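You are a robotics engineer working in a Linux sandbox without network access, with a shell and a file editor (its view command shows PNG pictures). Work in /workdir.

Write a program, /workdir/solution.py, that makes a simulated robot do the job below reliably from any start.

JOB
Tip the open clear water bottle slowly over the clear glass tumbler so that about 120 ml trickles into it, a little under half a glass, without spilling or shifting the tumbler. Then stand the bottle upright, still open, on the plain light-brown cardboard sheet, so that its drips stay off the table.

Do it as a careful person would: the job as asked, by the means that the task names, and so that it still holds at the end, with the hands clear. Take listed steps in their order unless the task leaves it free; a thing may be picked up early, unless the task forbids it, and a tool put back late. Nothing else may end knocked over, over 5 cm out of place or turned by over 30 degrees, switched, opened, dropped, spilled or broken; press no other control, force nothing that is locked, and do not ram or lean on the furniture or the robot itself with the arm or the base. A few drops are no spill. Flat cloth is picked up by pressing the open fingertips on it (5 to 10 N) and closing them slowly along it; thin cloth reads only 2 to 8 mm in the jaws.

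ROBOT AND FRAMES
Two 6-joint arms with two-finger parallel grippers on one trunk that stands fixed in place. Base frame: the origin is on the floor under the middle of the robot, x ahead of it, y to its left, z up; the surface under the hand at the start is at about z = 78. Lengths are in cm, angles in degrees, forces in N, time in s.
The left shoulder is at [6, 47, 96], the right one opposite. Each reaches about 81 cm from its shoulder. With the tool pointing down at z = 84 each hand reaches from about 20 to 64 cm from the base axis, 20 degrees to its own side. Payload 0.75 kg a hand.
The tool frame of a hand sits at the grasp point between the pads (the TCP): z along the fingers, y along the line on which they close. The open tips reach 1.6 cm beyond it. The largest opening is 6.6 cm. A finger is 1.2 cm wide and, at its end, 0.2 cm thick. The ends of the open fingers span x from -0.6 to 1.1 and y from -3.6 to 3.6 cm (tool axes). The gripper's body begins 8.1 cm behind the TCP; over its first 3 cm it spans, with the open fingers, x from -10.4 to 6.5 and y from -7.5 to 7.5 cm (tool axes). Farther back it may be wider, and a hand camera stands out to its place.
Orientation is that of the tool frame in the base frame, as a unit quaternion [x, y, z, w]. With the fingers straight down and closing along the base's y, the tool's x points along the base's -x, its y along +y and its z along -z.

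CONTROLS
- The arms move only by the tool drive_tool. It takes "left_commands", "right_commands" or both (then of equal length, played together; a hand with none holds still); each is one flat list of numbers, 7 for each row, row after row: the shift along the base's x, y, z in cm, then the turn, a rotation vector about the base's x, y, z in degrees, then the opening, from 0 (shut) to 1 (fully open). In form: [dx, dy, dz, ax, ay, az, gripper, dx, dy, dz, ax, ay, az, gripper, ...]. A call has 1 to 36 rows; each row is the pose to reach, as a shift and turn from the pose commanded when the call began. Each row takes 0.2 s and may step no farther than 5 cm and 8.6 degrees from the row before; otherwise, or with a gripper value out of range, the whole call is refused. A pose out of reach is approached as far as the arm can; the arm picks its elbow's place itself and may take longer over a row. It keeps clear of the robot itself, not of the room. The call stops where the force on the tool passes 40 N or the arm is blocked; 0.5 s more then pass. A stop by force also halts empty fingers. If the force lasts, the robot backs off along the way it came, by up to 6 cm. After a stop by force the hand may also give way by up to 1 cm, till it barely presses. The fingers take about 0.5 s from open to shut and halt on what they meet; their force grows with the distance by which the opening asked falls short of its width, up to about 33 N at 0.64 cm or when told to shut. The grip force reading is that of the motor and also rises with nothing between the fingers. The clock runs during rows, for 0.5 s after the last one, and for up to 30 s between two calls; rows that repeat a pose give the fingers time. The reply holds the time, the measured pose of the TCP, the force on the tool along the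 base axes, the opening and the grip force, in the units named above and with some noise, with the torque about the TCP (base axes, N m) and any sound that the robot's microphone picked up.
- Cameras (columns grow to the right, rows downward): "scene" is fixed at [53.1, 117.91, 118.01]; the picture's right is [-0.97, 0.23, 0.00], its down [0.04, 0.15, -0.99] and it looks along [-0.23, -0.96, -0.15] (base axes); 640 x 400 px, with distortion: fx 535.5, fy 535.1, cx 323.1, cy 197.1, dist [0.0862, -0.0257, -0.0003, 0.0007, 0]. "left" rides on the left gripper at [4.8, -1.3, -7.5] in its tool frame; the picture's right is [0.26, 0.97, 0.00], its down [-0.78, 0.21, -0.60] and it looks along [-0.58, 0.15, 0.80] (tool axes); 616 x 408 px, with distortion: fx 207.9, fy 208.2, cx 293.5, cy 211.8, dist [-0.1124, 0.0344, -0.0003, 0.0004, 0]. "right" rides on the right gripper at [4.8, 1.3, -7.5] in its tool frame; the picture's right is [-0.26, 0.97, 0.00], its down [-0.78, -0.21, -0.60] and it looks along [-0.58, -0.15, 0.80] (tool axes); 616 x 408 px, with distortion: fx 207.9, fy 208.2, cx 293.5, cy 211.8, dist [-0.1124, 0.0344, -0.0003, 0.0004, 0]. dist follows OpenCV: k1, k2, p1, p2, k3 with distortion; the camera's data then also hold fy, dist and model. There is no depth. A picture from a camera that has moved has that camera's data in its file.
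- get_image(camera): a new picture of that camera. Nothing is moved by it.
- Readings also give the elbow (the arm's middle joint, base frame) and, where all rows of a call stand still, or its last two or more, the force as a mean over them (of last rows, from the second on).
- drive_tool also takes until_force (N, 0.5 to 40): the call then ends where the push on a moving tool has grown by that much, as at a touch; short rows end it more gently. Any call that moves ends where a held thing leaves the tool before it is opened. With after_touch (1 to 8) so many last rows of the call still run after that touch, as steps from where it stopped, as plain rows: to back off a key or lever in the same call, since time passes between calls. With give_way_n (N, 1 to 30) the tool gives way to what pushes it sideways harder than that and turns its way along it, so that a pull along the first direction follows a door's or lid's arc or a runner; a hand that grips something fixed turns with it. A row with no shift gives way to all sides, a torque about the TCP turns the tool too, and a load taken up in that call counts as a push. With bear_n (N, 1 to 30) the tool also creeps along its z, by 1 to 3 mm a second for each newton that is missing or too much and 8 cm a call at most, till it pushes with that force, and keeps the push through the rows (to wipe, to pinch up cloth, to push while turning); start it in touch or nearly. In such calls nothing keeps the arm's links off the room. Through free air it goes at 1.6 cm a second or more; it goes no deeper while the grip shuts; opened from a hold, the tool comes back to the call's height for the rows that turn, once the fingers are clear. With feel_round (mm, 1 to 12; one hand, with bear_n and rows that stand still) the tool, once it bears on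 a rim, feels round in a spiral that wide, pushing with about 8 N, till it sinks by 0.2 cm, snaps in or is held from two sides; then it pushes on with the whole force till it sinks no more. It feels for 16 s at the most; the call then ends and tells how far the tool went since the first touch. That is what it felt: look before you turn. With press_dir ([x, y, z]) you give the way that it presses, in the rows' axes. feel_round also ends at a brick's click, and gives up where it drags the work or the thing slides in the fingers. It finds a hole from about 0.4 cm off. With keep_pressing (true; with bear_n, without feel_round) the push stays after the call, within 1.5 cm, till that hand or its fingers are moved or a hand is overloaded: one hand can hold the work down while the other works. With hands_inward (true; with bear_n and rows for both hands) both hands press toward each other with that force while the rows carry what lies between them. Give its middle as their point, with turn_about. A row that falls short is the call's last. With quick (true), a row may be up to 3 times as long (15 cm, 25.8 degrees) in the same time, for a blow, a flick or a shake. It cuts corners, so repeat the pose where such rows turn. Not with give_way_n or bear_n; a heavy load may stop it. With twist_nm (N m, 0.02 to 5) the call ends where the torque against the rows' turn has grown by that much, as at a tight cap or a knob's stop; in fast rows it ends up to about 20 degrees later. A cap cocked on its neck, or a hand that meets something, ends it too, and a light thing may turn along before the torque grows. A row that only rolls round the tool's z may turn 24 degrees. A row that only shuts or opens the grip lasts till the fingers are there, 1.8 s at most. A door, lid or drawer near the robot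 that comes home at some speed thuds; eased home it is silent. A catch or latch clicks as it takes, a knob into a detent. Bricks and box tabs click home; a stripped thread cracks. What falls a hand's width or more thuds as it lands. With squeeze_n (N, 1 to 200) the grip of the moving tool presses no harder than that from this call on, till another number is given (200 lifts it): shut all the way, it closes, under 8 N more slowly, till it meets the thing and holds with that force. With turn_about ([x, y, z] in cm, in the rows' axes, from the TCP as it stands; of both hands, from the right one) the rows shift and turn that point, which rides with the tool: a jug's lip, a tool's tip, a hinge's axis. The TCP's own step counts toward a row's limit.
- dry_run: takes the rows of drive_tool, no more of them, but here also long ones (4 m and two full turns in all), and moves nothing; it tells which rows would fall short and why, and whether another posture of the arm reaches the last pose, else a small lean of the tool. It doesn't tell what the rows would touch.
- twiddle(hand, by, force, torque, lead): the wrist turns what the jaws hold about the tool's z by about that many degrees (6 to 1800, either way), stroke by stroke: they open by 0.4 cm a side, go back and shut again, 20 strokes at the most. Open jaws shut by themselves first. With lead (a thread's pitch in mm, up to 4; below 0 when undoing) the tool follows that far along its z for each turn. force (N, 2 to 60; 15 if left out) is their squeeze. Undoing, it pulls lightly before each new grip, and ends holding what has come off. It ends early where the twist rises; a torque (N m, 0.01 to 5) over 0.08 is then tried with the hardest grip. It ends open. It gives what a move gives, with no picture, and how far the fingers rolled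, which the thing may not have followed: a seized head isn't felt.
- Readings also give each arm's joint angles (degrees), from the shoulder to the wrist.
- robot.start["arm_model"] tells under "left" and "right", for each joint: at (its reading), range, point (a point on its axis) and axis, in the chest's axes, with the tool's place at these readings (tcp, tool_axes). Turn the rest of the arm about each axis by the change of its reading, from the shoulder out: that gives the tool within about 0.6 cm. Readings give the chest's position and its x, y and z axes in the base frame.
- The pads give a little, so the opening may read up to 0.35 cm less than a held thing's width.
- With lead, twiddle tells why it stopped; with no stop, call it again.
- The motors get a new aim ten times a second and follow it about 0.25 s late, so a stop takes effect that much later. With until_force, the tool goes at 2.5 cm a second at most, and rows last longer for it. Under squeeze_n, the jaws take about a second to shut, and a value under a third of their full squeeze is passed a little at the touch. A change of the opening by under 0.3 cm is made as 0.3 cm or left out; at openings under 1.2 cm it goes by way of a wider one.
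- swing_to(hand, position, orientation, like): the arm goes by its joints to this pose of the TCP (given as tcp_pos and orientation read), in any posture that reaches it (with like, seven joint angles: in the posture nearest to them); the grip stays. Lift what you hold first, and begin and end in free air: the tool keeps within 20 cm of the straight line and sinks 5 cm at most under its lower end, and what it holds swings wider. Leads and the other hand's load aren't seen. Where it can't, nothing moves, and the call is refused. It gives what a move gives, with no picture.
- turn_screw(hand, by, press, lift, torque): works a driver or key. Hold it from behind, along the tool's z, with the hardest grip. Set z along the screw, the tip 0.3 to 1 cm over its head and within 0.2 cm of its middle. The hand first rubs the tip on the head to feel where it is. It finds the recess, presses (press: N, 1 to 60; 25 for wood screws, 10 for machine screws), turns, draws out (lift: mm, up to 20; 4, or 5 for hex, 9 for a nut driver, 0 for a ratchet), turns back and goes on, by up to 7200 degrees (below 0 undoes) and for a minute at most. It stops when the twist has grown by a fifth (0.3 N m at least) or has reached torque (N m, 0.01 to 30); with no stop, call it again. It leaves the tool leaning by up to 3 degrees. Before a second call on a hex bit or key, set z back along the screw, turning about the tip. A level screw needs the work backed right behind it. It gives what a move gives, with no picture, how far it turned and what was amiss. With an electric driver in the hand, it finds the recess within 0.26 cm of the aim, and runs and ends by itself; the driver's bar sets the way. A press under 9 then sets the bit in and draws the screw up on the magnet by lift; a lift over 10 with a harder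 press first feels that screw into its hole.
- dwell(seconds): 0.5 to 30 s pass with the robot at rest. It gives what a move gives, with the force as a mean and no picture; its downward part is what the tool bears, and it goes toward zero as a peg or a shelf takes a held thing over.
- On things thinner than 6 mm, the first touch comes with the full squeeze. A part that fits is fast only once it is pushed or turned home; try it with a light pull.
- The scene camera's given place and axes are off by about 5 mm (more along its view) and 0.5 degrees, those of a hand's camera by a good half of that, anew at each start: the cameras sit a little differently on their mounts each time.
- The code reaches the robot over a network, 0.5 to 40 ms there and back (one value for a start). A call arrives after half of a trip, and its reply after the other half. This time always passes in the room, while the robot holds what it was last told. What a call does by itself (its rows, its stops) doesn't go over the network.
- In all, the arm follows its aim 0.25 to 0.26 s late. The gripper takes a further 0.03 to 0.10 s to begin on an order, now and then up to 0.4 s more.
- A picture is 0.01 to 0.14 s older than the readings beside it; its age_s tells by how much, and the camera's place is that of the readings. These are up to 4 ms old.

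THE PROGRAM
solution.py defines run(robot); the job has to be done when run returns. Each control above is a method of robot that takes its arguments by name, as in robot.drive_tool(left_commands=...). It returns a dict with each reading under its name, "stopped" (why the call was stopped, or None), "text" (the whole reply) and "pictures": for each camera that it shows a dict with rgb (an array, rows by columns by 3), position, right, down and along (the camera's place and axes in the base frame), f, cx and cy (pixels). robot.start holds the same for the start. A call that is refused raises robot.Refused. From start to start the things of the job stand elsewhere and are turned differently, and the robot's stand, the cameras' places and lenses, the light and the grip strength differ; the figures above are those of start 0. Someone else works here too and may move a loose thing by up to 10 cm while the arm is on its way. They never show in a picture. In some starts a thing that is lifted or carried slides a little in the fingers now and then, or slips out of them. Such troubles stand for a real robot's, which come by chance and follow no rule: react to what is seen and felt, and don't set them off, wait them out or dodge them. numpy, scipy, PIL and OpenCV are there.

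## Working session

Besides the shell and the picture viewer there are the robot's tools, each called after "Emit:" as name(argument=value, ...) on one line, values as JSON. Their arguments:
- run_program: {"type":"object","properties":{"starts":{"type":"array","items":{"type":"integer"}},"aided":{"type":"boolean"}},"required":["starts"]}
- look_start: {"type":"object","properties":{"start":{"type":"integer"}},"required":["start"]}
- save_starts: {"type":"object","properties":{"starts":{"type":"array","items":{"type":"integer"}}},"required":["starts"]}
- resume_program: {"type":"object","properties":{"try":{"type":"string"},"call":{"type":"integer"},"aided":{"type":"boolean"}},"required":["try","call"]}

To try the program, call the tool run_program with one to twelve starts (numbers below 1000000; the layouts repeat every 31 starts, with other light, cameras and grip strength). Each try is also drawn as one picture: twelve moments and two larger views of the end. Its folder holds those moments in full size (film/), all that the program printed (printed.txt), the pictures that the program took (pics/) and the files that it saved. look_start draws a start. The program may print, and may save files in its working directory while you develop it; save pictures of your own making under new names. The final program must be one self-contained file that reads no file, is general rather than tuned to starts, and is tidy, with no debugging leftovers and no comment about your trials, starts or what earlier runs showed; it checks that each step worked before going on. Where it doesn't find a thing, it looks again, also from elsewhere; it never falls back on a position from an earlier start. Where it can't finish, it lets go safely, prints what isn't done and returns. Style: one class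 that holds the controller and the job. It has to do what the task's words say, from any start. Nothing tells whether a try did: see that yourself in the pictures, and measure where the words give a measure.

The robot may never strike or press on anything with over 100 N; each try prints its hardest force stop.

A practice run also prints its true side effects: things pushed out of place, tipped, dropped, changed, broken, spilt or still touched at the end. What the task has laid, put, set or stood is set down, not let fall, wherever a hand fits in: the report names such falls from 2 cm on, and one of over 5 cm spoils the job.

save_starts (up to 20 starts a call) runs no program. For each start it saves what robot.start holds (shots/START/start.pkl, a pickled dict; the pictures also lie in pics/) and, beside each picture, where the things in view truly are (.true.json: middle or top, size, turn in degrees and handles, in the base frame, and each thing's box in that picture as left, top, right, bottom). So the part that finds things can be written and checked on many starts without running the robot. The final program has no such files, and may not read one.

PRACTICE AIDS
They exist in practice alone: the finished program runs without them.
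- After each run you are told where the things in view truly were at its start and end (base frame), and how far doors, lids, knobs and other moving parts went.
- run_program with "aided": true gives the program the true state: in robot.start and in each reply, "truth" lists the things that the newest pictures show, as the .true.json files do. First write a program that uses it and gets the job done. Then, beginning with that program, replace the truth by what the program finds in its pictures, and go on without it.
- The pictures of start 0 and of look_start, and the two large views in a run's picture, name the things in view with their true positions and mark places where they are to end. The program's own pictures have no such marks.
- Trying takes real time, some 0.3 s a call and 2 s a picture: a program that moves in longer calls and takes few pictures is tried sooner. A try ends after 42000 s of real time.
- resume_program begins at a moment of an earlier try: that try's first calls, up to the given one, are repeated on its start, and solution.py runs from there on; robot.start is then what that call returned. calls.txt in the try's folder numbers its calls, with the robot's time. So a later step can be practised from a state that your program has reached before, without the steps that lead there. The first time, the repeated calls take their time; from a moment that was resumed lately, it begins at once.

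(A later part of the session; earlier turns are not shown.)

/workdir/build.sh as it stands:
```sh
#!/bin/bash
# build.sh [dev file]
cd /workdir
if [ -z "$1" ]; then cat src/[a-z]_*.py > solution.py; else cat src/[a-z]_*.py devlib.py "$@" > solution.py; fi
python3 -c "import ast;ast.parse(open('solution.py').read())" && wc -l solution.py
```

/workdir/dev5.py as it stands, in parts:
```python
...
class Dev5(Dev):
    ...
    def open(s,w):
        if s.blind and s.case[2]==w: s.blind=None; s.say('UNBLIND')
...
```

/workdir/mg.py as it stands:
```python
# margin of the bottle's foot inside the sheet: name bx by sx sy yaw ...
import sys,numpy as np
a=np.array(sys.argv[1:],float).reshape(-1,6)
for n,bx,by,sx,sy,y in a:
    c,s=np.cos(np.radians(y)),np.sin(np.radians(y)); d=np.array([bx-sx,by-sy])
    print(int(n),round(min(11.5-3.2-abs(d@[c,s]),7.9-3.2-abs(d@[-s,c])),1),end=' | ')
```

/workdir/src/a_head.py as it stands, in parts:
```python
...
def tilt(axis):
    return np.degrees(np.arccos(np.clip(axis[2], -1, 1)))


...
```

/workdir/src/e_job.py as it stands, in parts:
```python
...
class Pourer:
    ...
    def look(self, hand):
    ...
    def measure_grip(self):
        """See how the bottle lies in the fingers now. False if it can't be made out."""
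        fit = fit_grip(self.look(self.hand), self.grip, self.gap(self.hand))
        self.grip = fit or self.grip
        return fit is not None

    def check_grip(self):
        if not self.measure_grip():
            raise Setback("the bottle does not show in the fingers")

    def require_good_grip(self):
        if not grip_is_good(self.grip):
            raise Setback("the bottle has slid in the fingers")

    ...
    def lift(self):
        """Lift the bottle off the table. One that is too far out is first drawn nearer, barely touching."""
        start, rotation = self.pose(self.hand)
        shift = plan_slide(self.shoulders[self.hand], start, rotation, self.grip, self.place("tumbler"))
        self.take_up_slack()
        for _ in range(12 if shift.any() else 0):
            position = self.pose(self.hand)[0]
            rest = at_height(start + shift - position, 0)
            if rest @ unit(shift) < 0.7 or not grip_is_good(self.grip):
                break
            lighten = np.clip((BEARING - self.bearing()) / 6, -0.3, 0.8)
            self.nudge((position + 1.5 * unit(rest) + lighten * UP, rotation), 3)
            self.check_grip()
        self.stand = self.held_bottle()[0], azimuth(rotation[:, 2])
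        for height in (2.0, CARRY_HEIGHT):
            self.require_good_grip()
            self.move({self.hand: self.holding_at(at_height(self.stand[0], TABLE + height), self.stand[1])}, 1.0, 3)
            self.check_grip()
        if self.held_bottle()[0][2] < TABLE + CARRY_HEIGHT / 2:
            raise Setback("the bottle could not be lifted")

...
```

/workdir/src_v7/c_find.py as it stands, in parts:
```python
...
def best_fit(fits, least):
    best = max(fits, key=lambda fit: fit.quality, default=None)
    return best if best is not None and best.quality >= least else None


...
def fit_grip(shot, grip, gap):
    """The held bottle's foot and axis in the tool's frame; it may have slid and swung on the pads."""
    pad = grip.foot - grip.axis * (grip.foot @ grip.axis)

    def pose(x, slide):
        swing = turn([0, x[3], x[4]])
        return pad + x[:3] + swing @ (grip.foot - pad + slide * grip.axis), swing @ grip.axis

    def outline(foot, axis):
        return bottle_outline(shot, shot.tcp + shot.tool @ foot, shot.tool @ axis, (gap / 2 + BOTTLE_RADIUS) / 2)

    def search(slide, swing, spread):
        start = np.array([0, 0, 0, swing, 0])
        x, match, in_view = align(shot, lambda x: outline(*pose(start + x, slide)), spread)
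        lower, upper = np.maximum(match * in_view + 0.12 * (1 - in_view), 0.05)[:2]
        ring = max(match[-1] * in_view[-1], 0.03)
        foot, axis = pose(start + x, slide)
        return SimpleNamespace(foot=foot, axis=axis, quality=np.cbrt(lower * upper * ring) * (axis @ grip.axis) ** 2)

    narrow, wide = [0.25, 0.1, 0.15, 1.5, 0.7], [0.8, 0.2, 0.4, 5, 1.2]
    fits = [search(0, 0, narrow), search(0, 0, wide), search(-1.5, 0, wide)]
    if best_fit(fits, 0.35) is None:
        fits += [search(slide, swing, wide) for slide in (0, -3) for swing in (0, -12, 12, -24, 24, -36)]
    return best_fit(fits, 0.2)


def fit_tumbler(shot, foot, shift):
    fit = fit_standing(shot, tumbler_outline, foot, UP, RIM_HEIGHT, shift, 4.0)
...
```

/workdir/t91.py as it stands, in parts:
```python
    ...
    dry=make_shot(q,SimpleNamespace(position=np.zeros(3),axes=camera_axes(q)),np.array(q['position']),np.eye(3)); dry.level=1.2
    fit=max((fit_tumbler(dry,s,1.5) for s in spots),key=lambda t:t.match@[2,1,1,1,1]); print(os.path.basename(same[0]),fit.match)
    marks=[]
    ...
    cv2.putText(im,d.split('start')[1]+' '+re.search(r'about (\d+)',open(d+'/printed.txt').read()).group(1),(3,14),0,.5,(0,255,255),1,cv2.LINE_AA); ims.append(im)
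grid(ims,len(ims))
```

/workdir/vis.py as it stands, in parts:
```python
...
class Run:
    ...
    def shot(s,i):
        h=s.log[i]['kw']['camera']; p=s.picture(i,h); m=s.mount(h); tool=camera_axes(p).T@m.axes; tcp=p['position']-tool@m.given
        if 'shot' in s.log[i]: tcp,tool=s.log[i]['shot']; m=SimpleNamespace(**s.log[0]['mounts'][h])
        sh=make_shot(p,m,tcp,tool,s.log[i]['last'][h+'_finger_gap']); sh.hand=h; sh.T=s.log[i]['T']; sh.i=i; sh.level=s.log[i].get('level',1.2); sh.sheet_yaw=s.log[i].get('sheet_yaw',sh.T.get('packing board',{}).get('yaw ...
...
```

```bash
cd /workdir && echo "False while tipped in normal dev runs:"; grep -H "measure_grip  -> False" runs/02[4-9]*/say.txt runs/03*/say.txt runs/04*/say.txt runs/05[45]*/say.txt | sed -E 's/runs.([0-9_a-z]+).say.txt:(\[[0-9]+).*gap ([0-9.]+).*tilt ([0-9.]+).*/\1\2 \3 \4/' | tr '\n' ';'; echo; grep -h "measure_grip  -> True" runs/02[4-9]*/say.txt runs/03*/say.txt runs/04*/say.txt runs/05[45]*/say.txt | sed -E 's/.*tilt ([0-9.]+) q ([0-9.]+).*/\1 \2/' | awk 'NF==2&&$1>40{print $2}' | sort -n | awk '{a[NR]=$1} END{print NR, a[1],a[2],a[3],a[5],a[10],a[int(NR/2)]}'; cat vis.py | head -50; grep -n "def best_fit" -A5 src/*.py
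```

```text
False while tipped in normal dev runs:

147 0.27 0.28 0.33 0.35 0.37 0.45
import glob,pickle,json
for f in sorted(glob.glob('/workdir/src/[abcd]_*.py')): exec(compile(open(f).read(),f,'exec'))
np.set_printoptions(precision=2,suppress=True,linewidth=200)
def mount_of(start,h):
    p=start['pictures'][h]; R=Rotation.from_quat(start[h+'_orientation']).as_matrix()
    return SimpleNamespace(axes=np.array([p['right'],p['down'],p['along']])@R,position=R.T@(p['position']-np.array(start[h+'_tcp_pos'])),shift=np.zeros(3))
def draw(shot,pieces,k=1,box=None,txt='',col=(0,0,255)):
    im=np.uint8(np.clip(np.exp(shot.colour)-12,0,255)*(.6+.4*shot.free[...,None]))[:,:,::-1]
    if box is None: box=(0,0,im.shape[1],im.shape[0])
    x0,y0,w,h=[int(v) for v in box]
    im=cv2.warpAffine(im,np.array([[k,0,-k*x0],[0,k,-k*y0]],float),(int(w*k),int(h*k)),flags=cv2.INTER_CUBIC)
    for p in pieces:
        for u in project(shot,p.points if hasattr(p,'points') else p): cv2.circle(im,tuple(np.int32((u-[x0,y0])*k*8)),6,col,-1,cv2.LINE_AA,3)
    cv2.putText(im,txt,(3,13),0,.45,(0,255,255),1,cv2.LINE_AA); return im
def grid(ims,cols,out='/workdir/view/a.png'):
    ims=list(ims)
    while len(ims)%cols: ims.append(ims[0]*0)
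    cv2.imwrite(out,np.vstack([np.hstack(ims[i:i+cols]) for i in range(0,len(ims),cols)]))
import os
class Run:
    def __init__(s,name):
        s.dir=name if '/' in name else '/workdir/runs/'+name; s.name=os.path.basename(s.dir); s.start=int(s.name.split('start')[1])
        s.log=pickle.load(open(s.dir+'/log.pkl','rb')); s.mounts={}
        s.pics=[]; last=s.log[0]; truth={}
        for i,d in enumerate(s.log):
            if 'left_tcp_pos' in d: last=d
            truth={**truth,**d.get('truth',{})}; d['T']=truth; d['last']=last
            if d['call']=='get_image': s.pics.append((i,d['kw']['camera']))
    def picture(s,i,h):
        fs=sorted((f[:-4] for f in glob.glob(s.dir+'/pics/*.png') if not os.path.basename(f).startswith('000')),key=lambda f:int(os.path.basename(f).split('_')[0]))
        f=fs[len(fs)-len(s.pics)+s.pics.index((i,h))]; assert f.endswith(h),(f,h)
        p=json.load(open(f+'.json')); p['rgb']=cv2.imread(f+'.png')[:,:,::-1]
        for k in ('position','right','down','along'): p[k]=np.array(p[k])
        return p
    def mount(s,h):
        if h not in s.mounts:
            i=[i for i,c in s.pics if c==h][0]; d=dict(s.log[i]['last']); d['pictures']={h:s.picture(i,h)}
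            s.mounts[h]=find_mount(d['pictures'][h],np.array(d[h+'_tcp_pos']),Rotation.from_quat(d[h+'_orientation']).as_matrix(),d[h+'_finger_gap'])
        return s.mounts[h]
    def shot(s,i):
        h=s.log[i]['kw']['camera']; p=s.picture(i,h); m=s.mount(h); tool=camera_axes(p).T@m.axes; tcp=p['position']-tool@m.given
        if 'shot' in s.log[i]: tcp,tool=s.log[i]['shot']; m=SimpleNamespace(**s.log[0]['mounts'][h])
        sh=make_shot(p,m,tcp,tool,s.log[i]['last'][h+'_finger_gap']); sh.hand=h; sh.T=s.log[i]['T']; sh.i=i; sh.level=s.log[i].get('level',1.2); sh.sheet_yaw=s.log[i].get('sheet_yaw',sh.T.get('packing board',{}).get('yaw',0)+2); return sh
    def true(s,name,i=-1): return at_height(s.log[i]['T'][name]['centre'],78.)
def runs(pat): return [Run(d) for d in sorted(glob.glob('/workdir/runs/'+pat),key=lambda d:(d.split('_start')[0],int(d.split('start')[1]))) if os.path.exists(d+'/log.pkl')]
def ring_pts(c,r,n=40): return c+r*spokes(UP,heading(0),np.linspace(0,360,n))
src/c_find.py:103:def best_fit(fits, least):
src/c_find.py-104-    best = max(fits, key=lambda fit: fit.quality, default=None)
src/c_find.py-105-    return best if best is not None and best.quality >= least else None
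src/c_find.py-106-
src/c_find.py-107-
src/c_find.py-108-def fit_bottle(shot, foot, axis, shift, angle):
```

```bash
cd /workdir && python3 - <<'E'
def sub(f,a,b):
    s=open(f).read(); assert s.count(a)==1,(f,a,s.count(a)); open(f,'w').write(s.replace(a,b))
c='src/c_find.py'
sub(c,'it may have slid and swung on the pads."""','it may have slid, swung and canted on the pads."""')
sub(c,'''    def search(slide, swing, spread):
        start = np.array([0, 0, 0, swing, 0])
''','''    def search(slide, swing, spread, cant=0):
        start = np.array([0, 0, 0, swing, cant])
''')
sub(c,'''for swing in (0, -12, 12, -24, 24, -36)]
''','''for swing in (0, -12, 12, -24, 24, -36)]
    if best_fit(fits, 0.35) is None:
        fits += [search(slide, swing, [0.8, 0.3, 0.5, 5, 3], cant)
                 for slide in (0, -2, -4) for swing in (0, -12, 12) for cant in (-8, 8, -17, 17)]
''')
E
cat > t93.py <<'E'
# replay grip measurements with the present fit_grip: old and new tilt against the truth
from vis import *
import sys,time
from multiprocessing import Pool
def one(name):
    r=Run(name); out=[]
    for i,h in r.pics:
        d=r.log[i]
        if 'measure_grip' not in d['where']: continue
        sh=r.shot(i); g=SimpleNamespace(foot=d['grip'][0],axis=d['grip'][1]); t=time.process_time()
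        f=fit_grip(sh,g,d['last'][h+'_finger_gap']); t=time.process_time()-t
        old=[s for s in d.get('say',[]) if s.startswith('measure_grip')][0]
        import re; ot=float(re.search(r'tilt ([\d.]+)',old).group(1)); oq=float(re.search(r' q ([\d.]+)',old).group(1)) if 'True' in old else 0
        b=d['T']['water bottle']
        if oq<0.36:
            out.append(f"{i}: old {ot} q{oq} new "+(f"{tilt(sh.tool@f.axis):.1f} q{f.quality:.2f} err {sh.tcp+sh.tool@(f.foot+10.65*f.axis)-b['centre']}" if f else 'None')+f" true {b['tilt']} {t:.1f}s")
    return name,out
if __name__=='__main__':
    names=[os.path.basename(d) for p in sys.argv[1:] for d in sorted(glob.glob(f'/workdir/runs/{p}_start*')) if glob.glob(d+'/pics/*.png')]
    for n,o in Pool(4).map(one,names): print(n); print('\n'.join('  '+x for x in o))
E
time python3 t93.py 056 042 054 055
```

```text
056_start310
  71: old 57.7 q0.28 new 56.0 q0.31 err [ 0.48 -0.02 -0.14] true 55 2.5s
  81: old 1.1 q0.3 new 6.9 q0.32 err [ 2.01 -0.65  0.74] true 2 2.7s
  83: old 1.7 q0.3 new 1.5 q0.30 err [ 0.56 -0.15  0.  ] true 3 2.6s
  86: old 1.4 q0.3 new 6.7 q0.31 err [ 1.89 -0.48  0.73] true 2 2.7s
  90: old 0.6 q0.3 new 0.8 q0.30 err [ 0.29 -0.18  0.01] true 1 2.8s
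  94: old 0.0 q0.3 new 0.0 q0.30 err [ 0.27 -0.22 -0.1 ] true 1 2.8s
  98: old 0.0 q0.3 new 0.0 q0.30 err [ 0.21 -0.3  -0.06] true 1 2.7s
  101: old 0.5 q0.3 new 0.0 q0.30 err [ 0.17 -0.21 -0.09] true 1 2.6s
  105: old 0.0 q0.28 new 0.0 q0.28 err [ 0.18 -0.23 -0.12] true 1 2.4s
  109: old 0.0 q0.29 new 0.0 q0.29 err [ 0.18 -0.19 -0.14] true 0 2.5s
056_start313
  70: old 59.6 q0 new 40.5 q0.28 err [-0.32 -0.22  0.07] true 39 2.5s
  73: old 60.3 q0 new 41.0 q0.29 err [-0.34 -0.16  0.09] true 40 2.5s
056_start316
  69: old 60.1 q0 new 48.1 q0.43 err [0.25 0.28 0.16] true 48 2.4s
  73: old 59.9 q0 new 47.8 q0.43 err [0.26 0.27 0.11] true 47 2.5s
  185: old 0.0 q0 new 10.5 q0.37 err [0.35 0.22 0.07] true 11 2.5s
  188: old 0.4 q0 new 10.8 q0.37 err [0.33 0.2  0.12] true 11 2.5s
  191: old 0.0 q0 new 10.6 q0.37 err [0.37 0.22 0.09] true 11 2.5s
056_start320
  68: old 59.6 q0 new 44.8 q0.37 err [-0.28  0.09  0.11] true 44 2.4s
  71: old 60.3 q0 new 45.4 q0.36 err [-0.37  0.06  0.08] true 45 2.6s
  171: old 11.1 q0.28 new 12.8 q0.28 err [0.72 0.55 0.64] true 5 2.5s
  184: old 1.8 q0.29 new 3.0 q0.30 err [0.8  0.73 0.5 ] true 7 2.5s
  192: old 2.2 q0.29 new 3.5 q0.31 err [0.69 0.65 0.55] true 7 2.5s
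  195: old 0.9 q0.28 new 1.9 q0.29 err [0.63 0.84 0.48] true 8 2.6s
  198: old 1.7 q0.29 new 2.7 q0.31 err [0.46 0.87 0.32] true 9 2.6s
  201: old 0.9 q0.31 new 1.1 q0.31 err [0.51 1.02 0.36] true 8 2.6s
  206: old 0.9 q0.3 new 1.7 q0.31 err [0.45 0.96 0.26] true 8 2.2s
042_start269

042_start274

042_start275
  37: old 0.0 q0.34 new 0.0 q0.34 err [0.24 0.32 0.04] true 0 2.6s
054_start312

054_start317

055_start317

real	0m50.975s
user	1m29.695s
sys	0m0.489s
```

```bash
cd /workdir && python3 - <<'E'
def sub(f,a,b):
    s=open(f).read(); assert s.count(a)==1,(f,a,s.count(a)); open(f,'w').write(s.replace(a,b))
sub('src/c_find.py','''    if best_fit(fits, 0.35) is None:
        fits += [search(slide, swing, [0.8''','''    if best_fit(fits, 0.2) is None:
        fits += [search(slide, swing, [0.8''')
sub('src/e_job.py','''            self.measure_grip()
            self.require_good_grip()
            shot = self.look(self.watcher)
''','''            self.check_grip()
            self.require_good_grip()
            shot = self.look(self.watcher)
''')
E
./build.sh dev1.py dev9.py
```

```text
1749 solution.py
```

Emit:
run_program(starts=[313,316,320], aided=true)

```text
start 313: the program ran to its end; ended at 118 s after 103 calls; force stops 0; side effects: none; picture: runs/057_start313/film.png
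truly, at the start (base frame, cm): water bottle middle [53.1, -6.9, 88.6], turned -53.0 degrees; tumbler middle [35.5, 8.4, 82.6], turned 32.0 degrees; packing board middle [35.7, -28.5, 78.1], turned -159.0 degrees
truly, at the end (base frame, cm): water bottle middle [53.7, -9.3, 88.6], turned -56.0 degrees; tumbler middle [35.5, 8.4, 82.6], turned 32.0 degrees; packing board middle [35.7, -28.5, 78.1], turned -159.0 degrees; lid middle [63.0, -5.0, 78.6], turned -90.0 degrees; kitchen scale tare button middle [54.4, -32.5, 79.9], slid to -0.0 (shut 0.0, open 0.2); kitchen scale middle [63.0, -27.0, 78.9], turned -90.0 degrees; middle table drawer middle [44.8, -12.5, 65.7], slid to 0.0 (shut 0.0, open 33.0); spray bottle trigger middle [81.7, -16.6, 100.5], turned to -0.0 degrees (shut 0.0, open 20.0); spray bottle middle [83.0, -20.0, 91.5], turned -70.0 degrees; index card middle [55.5, -45.0, 78.0], turned -85.0 degrees; pencil middle [81.5, -4.0, 78.4], turned -81.0 degrees; index card middle [65.5, -44.5, 78.0], turned -93.0 degrees
truly, parts that move: kitchen scale tare button slides from 0 (shut) to 2 (open) mm: -0 at the start, -0 to -0 on the way, -0 at the end; poetry book cover turns from 0 (shut) to 180 (open) degrees: -0 at the start, -0 to -0 on the way, -0 at the end; spray bottle trigger turns from 0 (shut) to 20 (open) degrees: -0 at the start, -0 to -0 on the way, -0 at the end; middle table drawer slides from 0 (shut) to 330 (open) mm: 0 at the start, 0 to 0 on the way, 0 at the end; desk fan speed dial turns from 0 (shut) to 120 (open) degrees: 0 at the start, 0 to 0 on the way, 0 at the end; left table drawer slides from 0 (shut) to 330 (open) mm: 0 at the start, 0 to 0 on the way, 0 at the end
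when 25
slipped 67.9 gap 5.84 z 91.8 [48.7, 4.8, 88.8] 14 [77.6, 100.0]
Starting anew: the bottle has slid in the fingers.
before opening 107.0 gap 3.28 z 96.5 [53.1, -8.0, 88.9] 7 [77.8, 99.9]
after 118.3 gap 6.58 z 99.8 [53.7, -9.3, 88.6] 0 [78.0, 99.3]
right t 118.3 calls 104 stops 1

start 316: the program ran to its end; ended at 96 s after 85 calls; force stops 0; side effects: none; picture: runs/057_start316/film.png
truly, at the start (base frame, cm): water bottle middle [48.1, 5.4, 88.6], turned 148.0 degrees; tumbler middle [32.7, 15.3, 82.6], turned -173.0 degrees; packing board middle [35.6, -19.9, 78.1], turned -52.0 degrees; index card middle [55.5, -35.0, 78.0], turned -85.0 degrees; kitchen scale middle [63.0, -17.0, 78.9], turned -90.0 degrees; lid middle [63.0, 5.0, 78.6], turned -90.0 degrees
truly, at the end (base frame, cm): water bottle middle [45.8, 6.2, 88.6], turned 137.0 degrees; tumbler middle [32.7, 15.3, 82.6], turned -173.0 degrees; packing board middle [35.6, -19.9, 78.1], turned -52.0 degrees; lid middle [63.0, 5.0, 78.6], turned -90.0 degrees; middle table drawer middle [44.8, -2.5, 65.7], slid to 0.0 (shut 0.0, open 33.0); kitchen scale middle [63.0, -17.0, 78.9], turned -90.0 degrees; spray bottle trigger middle [81.7, -6.6, 100.5], turned to -0.0 degrees (shut 0.0, open 20.0)
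truly, parts that move: kitchen scale tare button slides from 0 (shut) to 2 (open) mm: -0 at the start, -0 to -0 on the way, -0 at the end; middle table drawer slides from 0 (shut) to 330 (open) mm: 0 at the start, 0 to 0 on the way, 0 at the end; poetry book cover turns from 0 (shut) to 180 (open) degrees: -0 at the start, -0 to -0 on the way, -0 at the end; spray bottle trigger turns from 0 (shut) to 20 (open) degrees: -0 at the start, -0 to -0 on the way, -0 at the end
when 40
slipped 69.7 gap 5.77 z 91.8 [45.3, 8.6, 88.6] 23 [77.4, 99.8]
Starting anew: the bottle has slid in the fingers.
before opening 85.0 gap 4.11 z 94.8 [44.5, 7.3, 88.8] 9 [77.8, 99.9]
after 95.9 gap 6.6 z 99.0 [45.8, 6.2, 88.6] 0 [78.0, 99.3]
right t 95.9 calls 86 stops 0

start 320: the program ran to its end; ended at 121 s after 114 calls; force stops 0; side effects: none; picture: runs/057_start320/film.png
truly, at the start (base frame, cm): water bottle middle [52.1, -11.3, 88.6], turned 139.0 degrees; tumbler middle [48.6, 8.6, 82.6], turned 97.0 degrees; packing board middle [38.0, -31.0, 78.1], turned -84.0 degrees; kitchen scale tare button middle [59.4, -32.5, 79.9], slid to -0.0 (shut 0.0, open 0.2)
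truly, at the end (base frame, cm): water bottle middle [51.8, -12.0, 88.6], turned 123.0 degrees; tumbler middle [48.6, 8.6, 82.6], turned 97.0 degrees; packing board middle [38.0, -31.0, 78.1], turned -84.0 degrees; kitchen scale tare button middle [59.4, -32.5, 79.9], slid to -0.0 (shut 0.0, open 0.2); middle table drawer middle [49.8, -12.5, 65.7], slid to 0.0 (shut 0.0, open 33.0); lid middle [68.0, -5.0, 78.6], turned -90.0 degrees; kitchen scale middle [68.0, -27.0, 78.9], turned -90.0 degrees; index card middle [60.5, -45.0, 78.0], turned -85.0 degrees; index card middle [70.5, -44.5, 78.0], turned -93.0 degrees; spray bottle trigger middle [86.7, -16.6, 100.5], turned to -0.0 degrees (shut 0.0, open 20.0); spray bottle middle [88.0, -20.0, 91.5], turned -70.0 degrees
truly, parts that move: kitchen scale tare button slides from 0 (shut) to 2 (open) mm: -0 at the start, -0 to -0 on the way, -0 at the end; middle table drawer slides from 0 (shut) to 330 (open) mm: 0 at the start, 0 to 0 on the way, 0 at the end; spray bottle trigger turns from 0 (shut) to 20 (open) degrees: -0 at the start, -0 to -0 on the way, -0 at the end; poetry book cover turns from 0 (shut) to 180 (open) degrees: -0 at the start, -0 to -0 on the way, -0 at the end
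when 55
slipped 69.6 gap 5.97 z 89.7 [56.9, -1.8, 89.3] 50 [79.2, 99.5]
Starting anew: the bottle has slid in the fingers.
before opening 108.5 gap 5.47 z 89.9 [52.2, -11.5, 88.7] 1 [78.0, 99.4]
after 120.9 gap 6.58 z 93.2 [51.8, -12.0, 88.6] 0 [78.0, 99.3]
right t 120.9 calls 115 stops 0
```

```bash
cd /workdir && ./build.sh && cp solution.py final_v8.py && rm -rf src_v8 && cp -r src src_v8 && diff final_v7.py final_v8.py; awk 'length>120' solution.py | wc -l; python3 -m pyflakes solution.py 2>&1 | head; grep -n -i "truth\|open(\|pickle\|debug" solution.py
```

```text
1640 solution.py
23a24
> TAPER_WIDTHS, TAPER_HEIGHTS = (2.5, 5.0), (19.0, 15.5)  # at the neck and at the shoulder
52c53
< LOST_GAP = 4.3  # the fingers come closer than this only without the bottle's body between them
---
> BODY_GAP, EMPTY_GAP = 5.0, 1.8  # the fingers come closer only without the bottle's body, and without its neck
492c493
<     """The held bottle's foot and axis in the tool's frame; it may have slid and swung on the pads."""
---
>     """The held bottle's foot and axis in the tool's frame; it may have slid, swung and canted on the pads."""
502,503c503,504
<     def search(slide, swing, spread):
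<         start = np.array([0, 0, 0, swing, 0])
---
>     def search(slide, swing, spread, cant=0):
>         start = np.array([0, 0, 0, swing, cant])
513a515,517
>     if best_fit(fits, 0.2) is None:
>         fits += [search(slide, swing, [0.8, 0.3, 0.5, 5, 3], cant)
>                  for slide in (0, -2, -4) for swing in (0, -12, 12) for cant in (-8, 8, -17, 17)]
1067,1069c1071,1074
<         if self.grip is not None and self.gap(self.hand) < LOST_GAP:
<             raise Setback("the bottle has left the fingers")
<         return self.reading["stopped"]
---
>         stopped = self.reading["stopped"]
>         if self.grip is not None and (self.gap(self.hand) < BODY_GAP or "left the tool" in str(stopped)):
>             raise Setback("the bottle has slipped from the grip")
>         return stopped
1433c1438
<             self.measure_grip()
---
>             self.check_grip()
1536c1541,1553
<         self.let_go()
---
>         self.let_go(self.held_bottle()[0])
> 
>     def release_slipped(self):
>         """Let go of a bottle that has slipped. If the fingers have caught its top, stand it up first."""
>         gap = self.gap(self.hand)
>         height = np.interp(gap, TAPER_WIDTHS, TAPER_HEIGHTS)
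>         foot = at_height(self.pose(self.hand)[0] - height * self.held_bottle()[1], TABLE)
>         standing = foot + height * UP, self.upright(self.holding_yaw())
>         self.grip = None
>         if EMPTY_GAP < gap < BODY_GAP:
>             with suppress(Setback):
>                 self.move({self.hand: standing}, 1.0, 4, 2.0)
>         self.let_go(foot)
1538,1539c1555,1556
<     def let_go(self):
<         self.state[SLOTS["bottle"]] = self.held_bottle()[0][:2]
---
>     def let_go(self, foot):
>         self.state[SLOTS["bottle"]] = foot[:2]
1570c1587
<         if self.grip is not None and self.gap(self.hand) > LOST_GAP:
---
>         if self.grip is not None and self.gap(self.hand) >= BODY_GAP:
1582c1599
<                 self.let_go()
---
>                 self.release_slipped()
0
python3.13: No module named pyflakes
```

Emit:
run_program(starts=[321,323,324,325,326,327,328,329,330,331,332,333])

```text
start 321: the program ran to its end; ended at 186 s after 238 calls; force stops 0; side effects: none; picture: runs/058_start321/film.png
truly, at the start (base frame, cm): water bottle middle [25.2, 4.7, 88.6], turned 20.0 degrees; tumbler middle [25.8, 19.9, 82.6], turned -82.0 degrees; packing board middle [30.9, -15.7, 78.1], turned -98.0 degrees; kitchen scale tare button middle [49.4, -27.5, 79.9], slid to -0.0 (shut 0.0, open 0.2); lid middle [58.0, 0.0, 78.6], turned -90.0 degrees; kitchen scale middle [58.0, -22.0, 78.9], turned -90.0 degrees
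truly, at the end (base frame, cm): water bottle middle [30.4, -12.8, 88.9], turned 7.0 degrees; tumbler middle [25.8, 19.9, 82.6], turned -82.0 degrees; packing board middle [30.9, -15.7, 78.1], turned -98.0 degrees; kitchen scale tare button middle [49.4, -27.5, 79.9], slid to -0.0 (shut 0.0, open 0.2); kitchen scale middle [58.0, -22.0, 78.9], turned -90.0 degrees; index card middle [50.5, -40.0, 78.0], turned -85.0 degrees
truly, parts that move: kitchen scale tare button slides from 0 (shut) to 2 (open) mm: -0 at the start, -0 to -0 on the way, -0 at the end; spray bottle trigger turns from 0 (shut) to 20 (open) degrees: -0 at the start, -0 to -0 on the way, -0 at the end; poetry book cover turns from 0 (shut) to 180 (open) degrees: -0 at the start, -0 to -0 on the way, -0 at the end; middle table drawer slides from 0 (shut) to 330 (open) mm: 0 at the start, 0 to 0 on the way, 0 at the end
Poured about 122 ml; the bottle stands on the sheet.

start 323: the program ran to its end; ended at 170 s after 237 calls; force stops 0; side effects: none; picture: runs/058_start323/film.png
truly, at the start (base frame, cm): water bottle middle [46.7, 13.7, 88.6], turned -20.0 degrees; tumbler middle [33.0, 11.9, 82.6], turned 0.0 degrees; packing board middle [35.0, -24.4, 78.1], turned 65.0 degrees; kitchen scale tare button middle [54.4, -27.5, 79.9], slid to -0.0 (shut 0.0, open 0.2)
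truly, at the end (base frame, cm): water bottle middle [34.2, -22.4, 88.9], turned 7.0 degrees; tumbler middle [33.0, 11.9, 82.6], turned 0.0 degrees; packing board middle [35.0, -24.4, 78.1], turned 65.0 degrees; kitchen scale tare button middle [54.4, -27.5, 79.9], slid to -0.0 (shut 0.0, open 0.2)
truly, parts that move: kitchen scale tare button slides from 0 (shut) to 2 (open) mm: -0 at the start, -0 to -0 on the way, -0 at the end; poetry book cover turns from 0 (shut) to 180 (open) degrees: -0 at the start, -0 to -0 on the way, -0 at the end; left table drawer slides from 0 (shut) to 330 (open) mm: 0 at the start, 0 to 0 on the way, 0 at the end; middle table drawer slides from 0 (shut) to 330 (open) mm: 0 at the start, 0 to 0 on the way, 0 at the end; spray bottle trigger turns from 0 (shut) to 20 (open) degrees: -0 at the start, -0 to -0 on the way, -0 at the end
Poured about 116 ml; the bottle stands on the sheet.

start 324: the program ran to its end; ended at 359 s after 397 calls; force stops 0; side effects: none; picture: runs/058_start324/film.png
truly, at the start (base frame, cm): water bottle middle [50.1, 2.1, 88.6], turned -22.0 degrees; tumbler middle [33.4, 11.2, 82.6], turned 110.0 degrees; packing board middle [34.4, -13.7, 78.1], turned 2.0 degrees; kitchen scale tare button middle [54.4, -27.5, 79.9], slid to -0.0 (shut 0.0, open 0.2)
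truly, at the end (base frame, cm): water bottle middle [33.9, -13.8, 88.9], turned 8.0 degrees; tumbler middle [33.4, 11.2, 82.6], turned 110.0 degrees; packing board middle [34.4, -13.7, 78.1], turned 2.0 degrees; kitchen scale tare button middle [54.4, -27.5, 79.9], slid to -0.0 (shut 0.0, open 0.2)
truly, parts that move: kitchen scale tare button slides from 0 (shut) to 2 (open) mm: -0 at the start, -0 to -0 on the way, -0 at the end; poetry book cover turns from 0 (shut) to 180 (open) degrees: -0 at the start, -0 to -0 on the way, -0 at the end; spray bottle trigger turns from 0 (shut) to 20 (open) degrees: -0 at the start, -0 to -0 on the way, -0 at the end; middle table drawer slides from 0 (shut) to 330 (open) mm: 0 at the start, 0 to 0 on the way, 0 at the end; desk fan speed dial turns from 0 (shut) to 120 (open) degrees: 0 at the start, 0 to 0 on the way, 0 at the end; left table drawer slides from 0 (shut) to 330 (open) mm: 0 at the start, 0 to 0 on the way, 0 at the end
Starting anew: the bottle could not be lifted.
Starting anew: the bottle has slid in the fingers.
Poured about 120 ml; the bottle stands on the sheet.

start 325: the program ran to its end; ended at 150 s after 212 calls; force stops 0; side effects: none; picture: runs/058_start325/film.png
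truly, at the start (base frame, cm): water bottle middle [42.5, -2.9, 88.6], turned 111.0 degrees; tumbler middle [36.8, 14.8, 82.6], turned -174.0 degrees; packing board middle [34.3, -23.6, 78.1], turned 67.0 degrees; kitchen scale tare button middle [54.4, -27.5, 79.9], slid to -0.0 (shut 0.0, open 0.2); kitchen scale middle [63.0, -22.0, 78.9], turned -90.0 degrees; index card middle [55.5, -40.0, 78.0], turned -85.0 degrees
truly, at the end (base frame, cm): water bottle middle [35.5, -20.9, 88.9], turned 88.0 degrees; tumbler middle [36.8, 14.8, 82.6], turned -174.0 degrees; packing board middle [34.3, -23.6, 78.1], turned 67.0 degrees; kitchen scale tare button middle [54.4, -27.5, 79.9], slid to -0.0 (shut 0.0, open 0.2)
truly, parts that move: kitchen scale tare button slides from 0 (shut) to 2 (open) mm: -0 at the start, -0 to -0 on the way, -0 at the end; middle table drawer slides from 0 (shut) to 330 (open) mm: 0 at the start, 0 to 0 on the way, 0 at the end; spray bottle trigger turns from 0 (shut) to 20 (open) degrees: -0 at the start, -0 to -0 on the way, -0 at the end; poetry book cover turns from 0 (shut) to 180 (open) degrees: -0 at the start, -0 to -0 on the way, -0 at the end; left table drawer slides from 0 (shut) to 330 (open) mm: 0 at the start, 0 to 0 on the way, 0 at the end
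Poured about 122 ml; the bottle stands on the sheet.

start 326: the program ran to its end; ended at 283 s after 335 calls; force stops 0; side effects: none; picture: runs/058_start326/film.png
truly, at the start (base frame, cm): water bottle middle [55.4, 5.7, 88.6], turned 5.0 degrees; tumbler middle [53.8, 17.7, 82.6], turned -78.0 degrees; packing board middle [39.1, -25.3, 78.1], turned 107.0 degrees; kitchen scale tare button middle [54.4, -27.5, 79.9], slid to -0.0 (shut 0.0, open 0.2)
truly, at the end (base frame, cm): water bottle middle [37.9, -21.8, 88.9], turned -22.0 degrees; tumbler middle [53.8, 17.7, 82.6], turned -78.0 degrees; packing board middle [39.1, -25.3, 78.1], turned 107.0 degrees; kitchen scale tare button middle [54.4, -27.5, 79.9], slid to -0.0 (shut 0.0, open 0.2); kitchen scale middle [63.0, -22.0, 78.9], turned -90.0 degrees
truly, parts that move: kitchen scale tare button slides from 0 (shut) to 2 (open) mm: -0 at the start, -0 to -0 on the way, -0 at the end; poetry book cover turns from 0 (shut) to 180 (open) degrees: -0 at the start, -0 to -0 on the way, -0 at the end; middle table drawer slides from 0 (shut) to 330 (open) mm: 0 at the start, 0 to 0 on the way, 0 at the end; spray bottle trigger turns from 0 (shut) to 20 (open) degrees: -0 at the start, -0 to -0 on the way, -0 at the end; desk fan speed dial turns from 0 (shut) to 120 (open) degrees: 0 at the start, 0 to 0 on the way, 0 at the end; desk fan vanes turns from 0 (shut) to 180 (open) degrees: -0 at the start, -0 to -0 on the way, -0 at the end; left table drawer slides from 0 (shut) to 330 (open) mm: 0 at the start, 0 to 0 on the way, 0 at the end
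Starting anew: the bottle does not show in the fingers.
Poured about 126 ml; the bottle stands on the sheet.

start 327: the program ran to its end; ended at 205 s after 271 calls; force stops 0; side effects: none; picture: runs/058_start327/film.png
truly, at the start (base frame, cm): water bottle middle [27.8, 1.7, 88.6], turned 157.0 degrees; tumbler middle [48.5, 15.0, 82.6], turned 18.0 degrees; packing board middle [32.4, -23.7, 78.1], turned -178.0 degrees; kitchen scale tare button middle [49.4, -27.5, 79.9], slid to -0.0 (shut 0.0, open 0.2); lid middle [58.0, 0.0, 78.6], turned -90.0 degrees
truly, at the end (base frame, cm): water bottle middle [30.5, -22.2, 88.9], turned -179.0 degrees; tumbler middle [48.5, 15.0, 82.6], turned 18.0 degrees; packing board middle [32.4, -23.7, 78.1], turned -178.0 degrees; kitchen scale tare button middle [49.4, -27.5, 79.9], slid to -0.0 (shut 0.0, open 0.2); index card middle [50.5, -40.0, 78.0], turned -85.0 degrees; kitchen scale middle [58.0, -22.0, 78.9], turned -90.0 degrees
truly, parts that move: kitchen scale tare button slides from 0 (shut) to 2 (open) mm: -0 at the start, -0 to -0 on the way, -0 at the end; poetry book cover turns from 0 (shut) to 180 (open) degrees: -0 at the start, -0 to -0 on the way, -0 at the end; middle table drawer slides from 0 (shut) to 330 (open) mm: 0 at the start, 0 to 0 on the way, 0 at the end; left table drawer slides from 0 (shut) to 330 (open) mm: 0 at the start, 0 to 0 on the way, 0 at the end; spray bottle trigger turns from 0 (shut) to 20 (open) degrees: -0 at the start, -0 to -0 on the way, -0 at the end; desk fan speed dial turns from 0 (shut) to 120 (open) degrees: 0 at the start, 0 to 0 on the way, 0 at the end; desk fan vanes turns from 0 (shut) to 180 (open) degrees: -0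 at the start, -0 to -0 on the way, -0 at the end
Poured about 122 ml; the bottle stands on the sheet.

start 328: the program ran to its end; ended at 505 s after 575 calls; force stops 0; side effects: none; picture: runs/058_start328/film.png
truly, at the start (base frame, cm): water bottle middle [48.0, -5.3, 88.6], turned -98.0 degrees; tumbler middle [51.8, 10.9, 82.6], turned -13.0 degrees; packing board middle [36.6, -24.4, 78.1], turned -76.0 degrees; kitchen scale middle [63.0, -27.0, 78.9], turned -90.0 degrees; index card middle [55.5, -45.0, 78.0], turned -85.0 degrees
truly, at the end (base frame, cm): water bottle middle [35.3, -20.4, 88.9], turned -142.0 degrees; tumbler middle [51.8, 10.9, 82.6], turned -13.0 degrees; packing board middle [36.6, -24.4, 78.1], turned -77.0 degrees
truly, parts that move: middle table drawer slides from 0 (shut) to 330 (open) mm: 0 at the start, 0 to 0 on the way, 0 at the end; poetry book cover turns from 0 (shut) to 180 (open) degrees: -0 at the start, -0 to -0 on the way, -0 at the end; spray bottle trigger turns from 0 (shut) to 20 (open) degrees: -0 at the start, -0 to -0 on the way, -0 at the end; kitchen scale tare button slides from 0 (shut) to 2 (open) mm: -0 at the start, -0 to -0 on the way, -0 at the end; left table drawer slides from 0 (shut) to 330 (open) mm: 0 at the start, 0 to 0 on the way, 0 at the end; desk fan vanes turns from 0 (shut) to 180 (open) degrees: -0 at the start, -0 to -0 on the way, -0 at the end; desk fan speed dial turns from 0 (shut) to 120 (open) degrees: 0 at the start, 0 to 0 on the way, 0 at the end
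Starting anew: the bottle has slid in the fingers.
Starting anew: the bottle has slid in the fingers.
Poured about 122 ml; the bottle stands on the sheet.

start 329: the program ran to its end; ended at 191 s after 263 calls; force stops 0; side effects: none; picture: runs/058_start329/film.png
truly, at the start (base frame, cm): water bottle middle [45.2, 7.8, 88.6], turned 146.0 degrees; tumbler middle [37.7, 22.6, 82.6], turned 111.0 degrees; packing board middle [32.4, -10.6, 78.1], turned -166.0 degrees; kitchen scale tare button middle [49.4, -22.5, 79.9], slid to -0.0 (shut 0.0, open 0.2); lid middle [58.0, 5.0, 78.6], turned -90.0 degrees; kitchen scale middle [58.0, -17.0, 78.9], turned -90.0 degrees; middle table drawer middle [39.8, -2.5, 65.7], slid to 0.0 (shut 0.0, open 33.0)
truly, at the end (base frame, cm): water bottle middle [31.3, -10.6, 88.9], turned 70.0 degrees; tumbler middle [37.7, 22.6, 82.6], turned 111.0 degrees; packing board middle [32.4, -10.6, 78.1], turned -166.0 degrees; kitchen scale tare button middle [49.4, -22.5, 79.9], slid to -0.0 (shut 0.0, open 0.2); index card middle [50.5, -35.0, 78.0], turned -85.0 degrees
truly, parts that move: kitchen scale tare button slides from 0 (shut) to 2 (open) mm: -0 at the start, -0 to -0 on the way, -0 at the end; middle table drawer slides from 0 (shut) to 330 (open) mm: 0 at the start, 0 to 0 on the way, 0 at the end; poetry book cover turns from 0 (shut) to 180 (open) degrees: -0 at the start, -0 to -0 on the way, -0 at the end; spray bottle trigger turns from 0 (shut) to 20 (open) degrees: -0 at the start, -0 to -0 on the way, -0 at the end; desk fan vanes turns from 0 (shut) to 180 (open) degrees: -0 at the start, -0 to -0 on the way, -0 at the end; desk fan speed dial turns from 0 (shut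) to 120 (open) degrees: 0 at the start, 0 to 0 on the way, 0 at the end
Poured about 118 ml; the bottle stands on the sheet.

start 330: the program ran to its end; ended at 166 s after 226 calls; force stops 0; side effects: none; picture: runs/058_start330/film.png
truly, at the start (base frame, cm): water bottle middle [42.0, 2.3, 88.6], turned 162.0 degrees; tumbler middle [30.0, 6.3, 82.6], turned 66.0 degrees; packing board middle [32.5, -29.8, 78.1], turned 121.0 degrees; kitchen scale tare button middle [49.4, -27.5, 79.9], slid to -0.0 (shut 0.0, open 0.2); kitchen scale middle [58.0, -22.0, 78.9], turned -90.0 degrees; index card middle [50.5, -40.0, 78.0], turned -85.0 degrees; lid middle [58.0, 0.0, 78.6], turned -90.0 degrees; index card middle [60.5, -39.5, 78.0], turned -93.0 degrees; spray bottle trigger middle [76.7, -11.6, 100.5], turned to -0.0 degrees (shut 0.0, open 20.0); middle table drawer middle [39.8, -7.5, 65.7], slid to 0.0 (shut 0.0, open 33.0)
truly, at the end (base frame, cm): water bottle middle [33.3, -29.3, 88.9], turned 136.0 degrees; tumbler middle [30.0, 6.3, 82.6], turned 66.0 degrees; packing board middle [32.5, -29.8, 78.1], turned 121.0 degrees; kitchen scale tare button middle [49.4, -27.5, 79.9], slid to -0.0 (shut 0.0, open 0.2); index card middle [50.5, -40.0, 78.0], turned -85.0 degrees
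truly, parts that move: kitchen scale tare button slides from 0 (shut) to 2 (open) mm: -0 at the start, -0 to -0 on the way, -0 at the end; spray bottle trigger turns from 0 (shut) to 20 (open) degrees: -0 at the start, -0 to -0 on the way, -0 at the end; middle table drawer slides from 0 (shut) to 330 (open) mm: 0 at the start, 0 to 0 on the way, 0 at the end; poetry book cover turns from 0 (shut) to 180 (open) degrees: -0 at the start, -0 to -0 on the way, -0 at the end; history book cover turns from 0 (shut) to 180 (open) degrees: -0 at the start, -0 to -0 on the way, -0 at the end; right table drawer slides from 0 (shut) to 330 (open) mm: 0 at the start, 0 to 0 on the way, 0 at the end
Poured about 120 ml; the bottle stands on the sheet.

start 331: the program ran to its end; ended at 180 s after 252 calls; force stops 0; side effects: none; picture: runs/058_start331/film.png
truly, at the start (base frame, cm): water bottle middle [35.4, 8.4, 88.6], turned 67.0 degrees; tumbler middle [49.8, 12.2, 82.6], turned -23.0 degrees; packing board middle [41.9, -24.2, 78.1], turned -51.0 degrees; kitchen scale tare button middle [59.4, -27.5, 79.9], slid to -0.0 (shut 0.0, open 0.2)
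truly, at the end (base frame, cm): water bottle middle [38.7, -21.0, 88.9], turned 84.0 degrees; tumbler middle [49.8, 12.2, 82.6], turned -23.0 degrees; packing board middle [41.9, -24.2, 78.1], turned -51.0 degrees; kitchen scale tare button middle [59.4, -27.5, 79.9], slid to -0.0 (shut 0.0, open 0.2)
truly, parts that move: kitchen scale tare button slides from 0 (shut) to 2 (open) mm: -0 at the start, -0 to -0 on the way, -0 at the end; poetry book cover turns from 0 (shut) to 180 (open) degrees: -0 at the start, -0 to -0 on the way, -0 at the end; left table drawer slides from 0 (shut) to 330 (open) mm: 0 at the start, 0 to 0 on the way, 0 at the end; middle table drawer slides from 0 (shut) to 330 (open) mm: 0 at the start, 0 to 0 on the way, 0 at the end; desk fan speed dial turns from 0 (shut) to 120 (open) degrees: 0 at the start, 0 to 0 on the way, 0 at the end
Poured about 118 ml; the bottle stands on the sheet.

start 332: the program ran to its end; ended at 171 s after 233 calls; force stops 0; side effects: none; picture: runs/058_start332/film.png
truly, at the start (base frame, cm): water bottle middle [49.9, 4.0, 88.6], turned 108.0 degrees; tumbler middle [33.0, 7.7, 82.6], turned -149.0 degrees; packing board middle [34.0, -21.0, 78.1], turned 170.0 degrees; kitchen scale tare button middle [54.4, -27.5, 79.9], slid to -0.0 (shut 0.0, open 0.2); kitchen scale middle [63.0, -22.0, 78.9], turned -90.0 degrees; index card middle [55.5, -40.0, 78.0], turned -85.0 degrees
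truly, at the end (base frame, cm): water bottle middle [31.8, -19.2, 88.9], turned 115.0 degrees; tumbler middle [33.0, 7.7, 82.6], turned -149.0 degrees; packing board middle [34.0, -21.0, 78.1], turned 170.0 degrees; kitchen scale tare button middle [54.4, -27.5, 79.9], slid to -0.0 (shut 0.0, open 0.2)
truly, parts that move: kitchen scale tare button slides from 0 (shut) to 2 (open) mm: -0 at the start, -0 to -0 on the way, -0 at the end; poetry book cover turns from 0 (shut) to 180 (open) degrees: -0 at the start, -0 to -0 on the way, -0 at the end; middle table drawer slides from 0 (shut) to 330 (open) mm: 0 at the start, 0 to 0 on the way, 0 at the end; left table drawer slides from 0 (shut) to 330 (open) mm: 0 at the start, 0 to 0 on the way, 0 at the end; spray bottle trigger turns from 0 (shut) to 20 (open) degrees: -0 at the start, -0 to -0 on the way, -0 at the end; desk fan speed dial turns from 0 (shut) to 120 (open) degrees: 0 at the start, 0 to 0 on the way, 0 at the end
Poured about 120 ml; the bottle stands on the sheet.

start 333: the program ran to its end; ended at 214 s after 283 calls; force stops 0; side effects: none; picture: runs/058_start333/film.png
truly, at the start (base frame, cm): water bottle middle [61.0, -4.0, 88.6], turned 164.0 degrees; tumbler middle [41.2, 22.0, 82.6], turned 23.0 degrees; packing board middle [41.5, -13.0, 78.1], turned -105.0 degrees
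truly, at the end (base frame, cm): water bottle middle [41.7, -12.8, 88.9], turned 138.0 degrees; tumbler middle [41.2, 22.0, 82.6], turned 23.0 degrees; packing board middle [41.5, -13.0, 78.1], turned -105.0 degrees; kitchen scale tare button middle [59.4, -27.5, 79.9], slid to -0.0 (shut 0.0, open 0.2)
truly, parts that move: kitchen scale tare button slides from 0 (shut) to 2 (open) mm: -0 at the start, -0 to -0 on the way, -0 at the end; middle table drawer slides from 0 (shut) to 330 (open) mm: 0 at the start, 0 to 0 on the way, 0 at the end; poetry book cover turns from 0 (shut) to 180 (open) degrees: -0 at the start, -0 to -0 on the way, -0 at the end; spray bottle trigger turns from 0 (shut) to 20 (open) degrees: -0 at the start, -0 to -0 on the way, -0 at the end; desk fan speed dial turns from 0 (shut) to 120 (open) degrees: 0 at the start, 0 to 0 on the way, 0 at the end; left table drawer slides from 0 (shut) to 330 (open) mm: 0 at the start, 0 to 0 on the way, 0 at the end
Poured about 118 ml; the bottle stands on the sheet.
```

```bash
cd /workdir; sed -i 's/TRUE={[^}]*}/TRUE={321:(25.8,19.9),323:(33,11.9),324:(33.4,11.2),325:(36.8,14.8),326:(53.8,17.7),327:(48.5,15),328:(51.8,10.9),329:(37.7,22.6),330:(30,6.3),331:(49.8,12.2),332:(33,7.7),333:(41.2,22)}/; s/grid(ims,len(ims))/grid(ims,4)/; s/; print(os.path.basename(same\[0\]),fit.match)//' t91.py && python3 t91.py 058; python3 mg.py 321 30.4 -12.8 30.9 -15.7 -98 323 34.2 -22.4 35 -24.4 65 324 33.9 -13.8 34.4 -13.7 2 325 35.5 -20.9 34.3 -23.6 67 326 37.9 -21.8 39.1 -25.3 107 327 30.5 -22.2 32.4 -23.7 -178 328 35.3 -20.4 36.6 -24.4 -77 329 31.3 -10.6 32.4 -10.6 -166 330 33.3 -29.3 32.5 -29.8 121 331 38.7 -21 41.9 -24.2 -51 332 31.8 -19.2 34 -21 170 333 41.7 -12.8 41.5 -13 -105
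```

```text
321 3.8 | 323 3.1 | 324 4.6 | 325 4.7 | 326 4.6 | 327 3.1 | 328 4.1 | 329 4.4 | 330 3.8 | 331 3.8 | 332 3.3 | 333 4.6 | 
```

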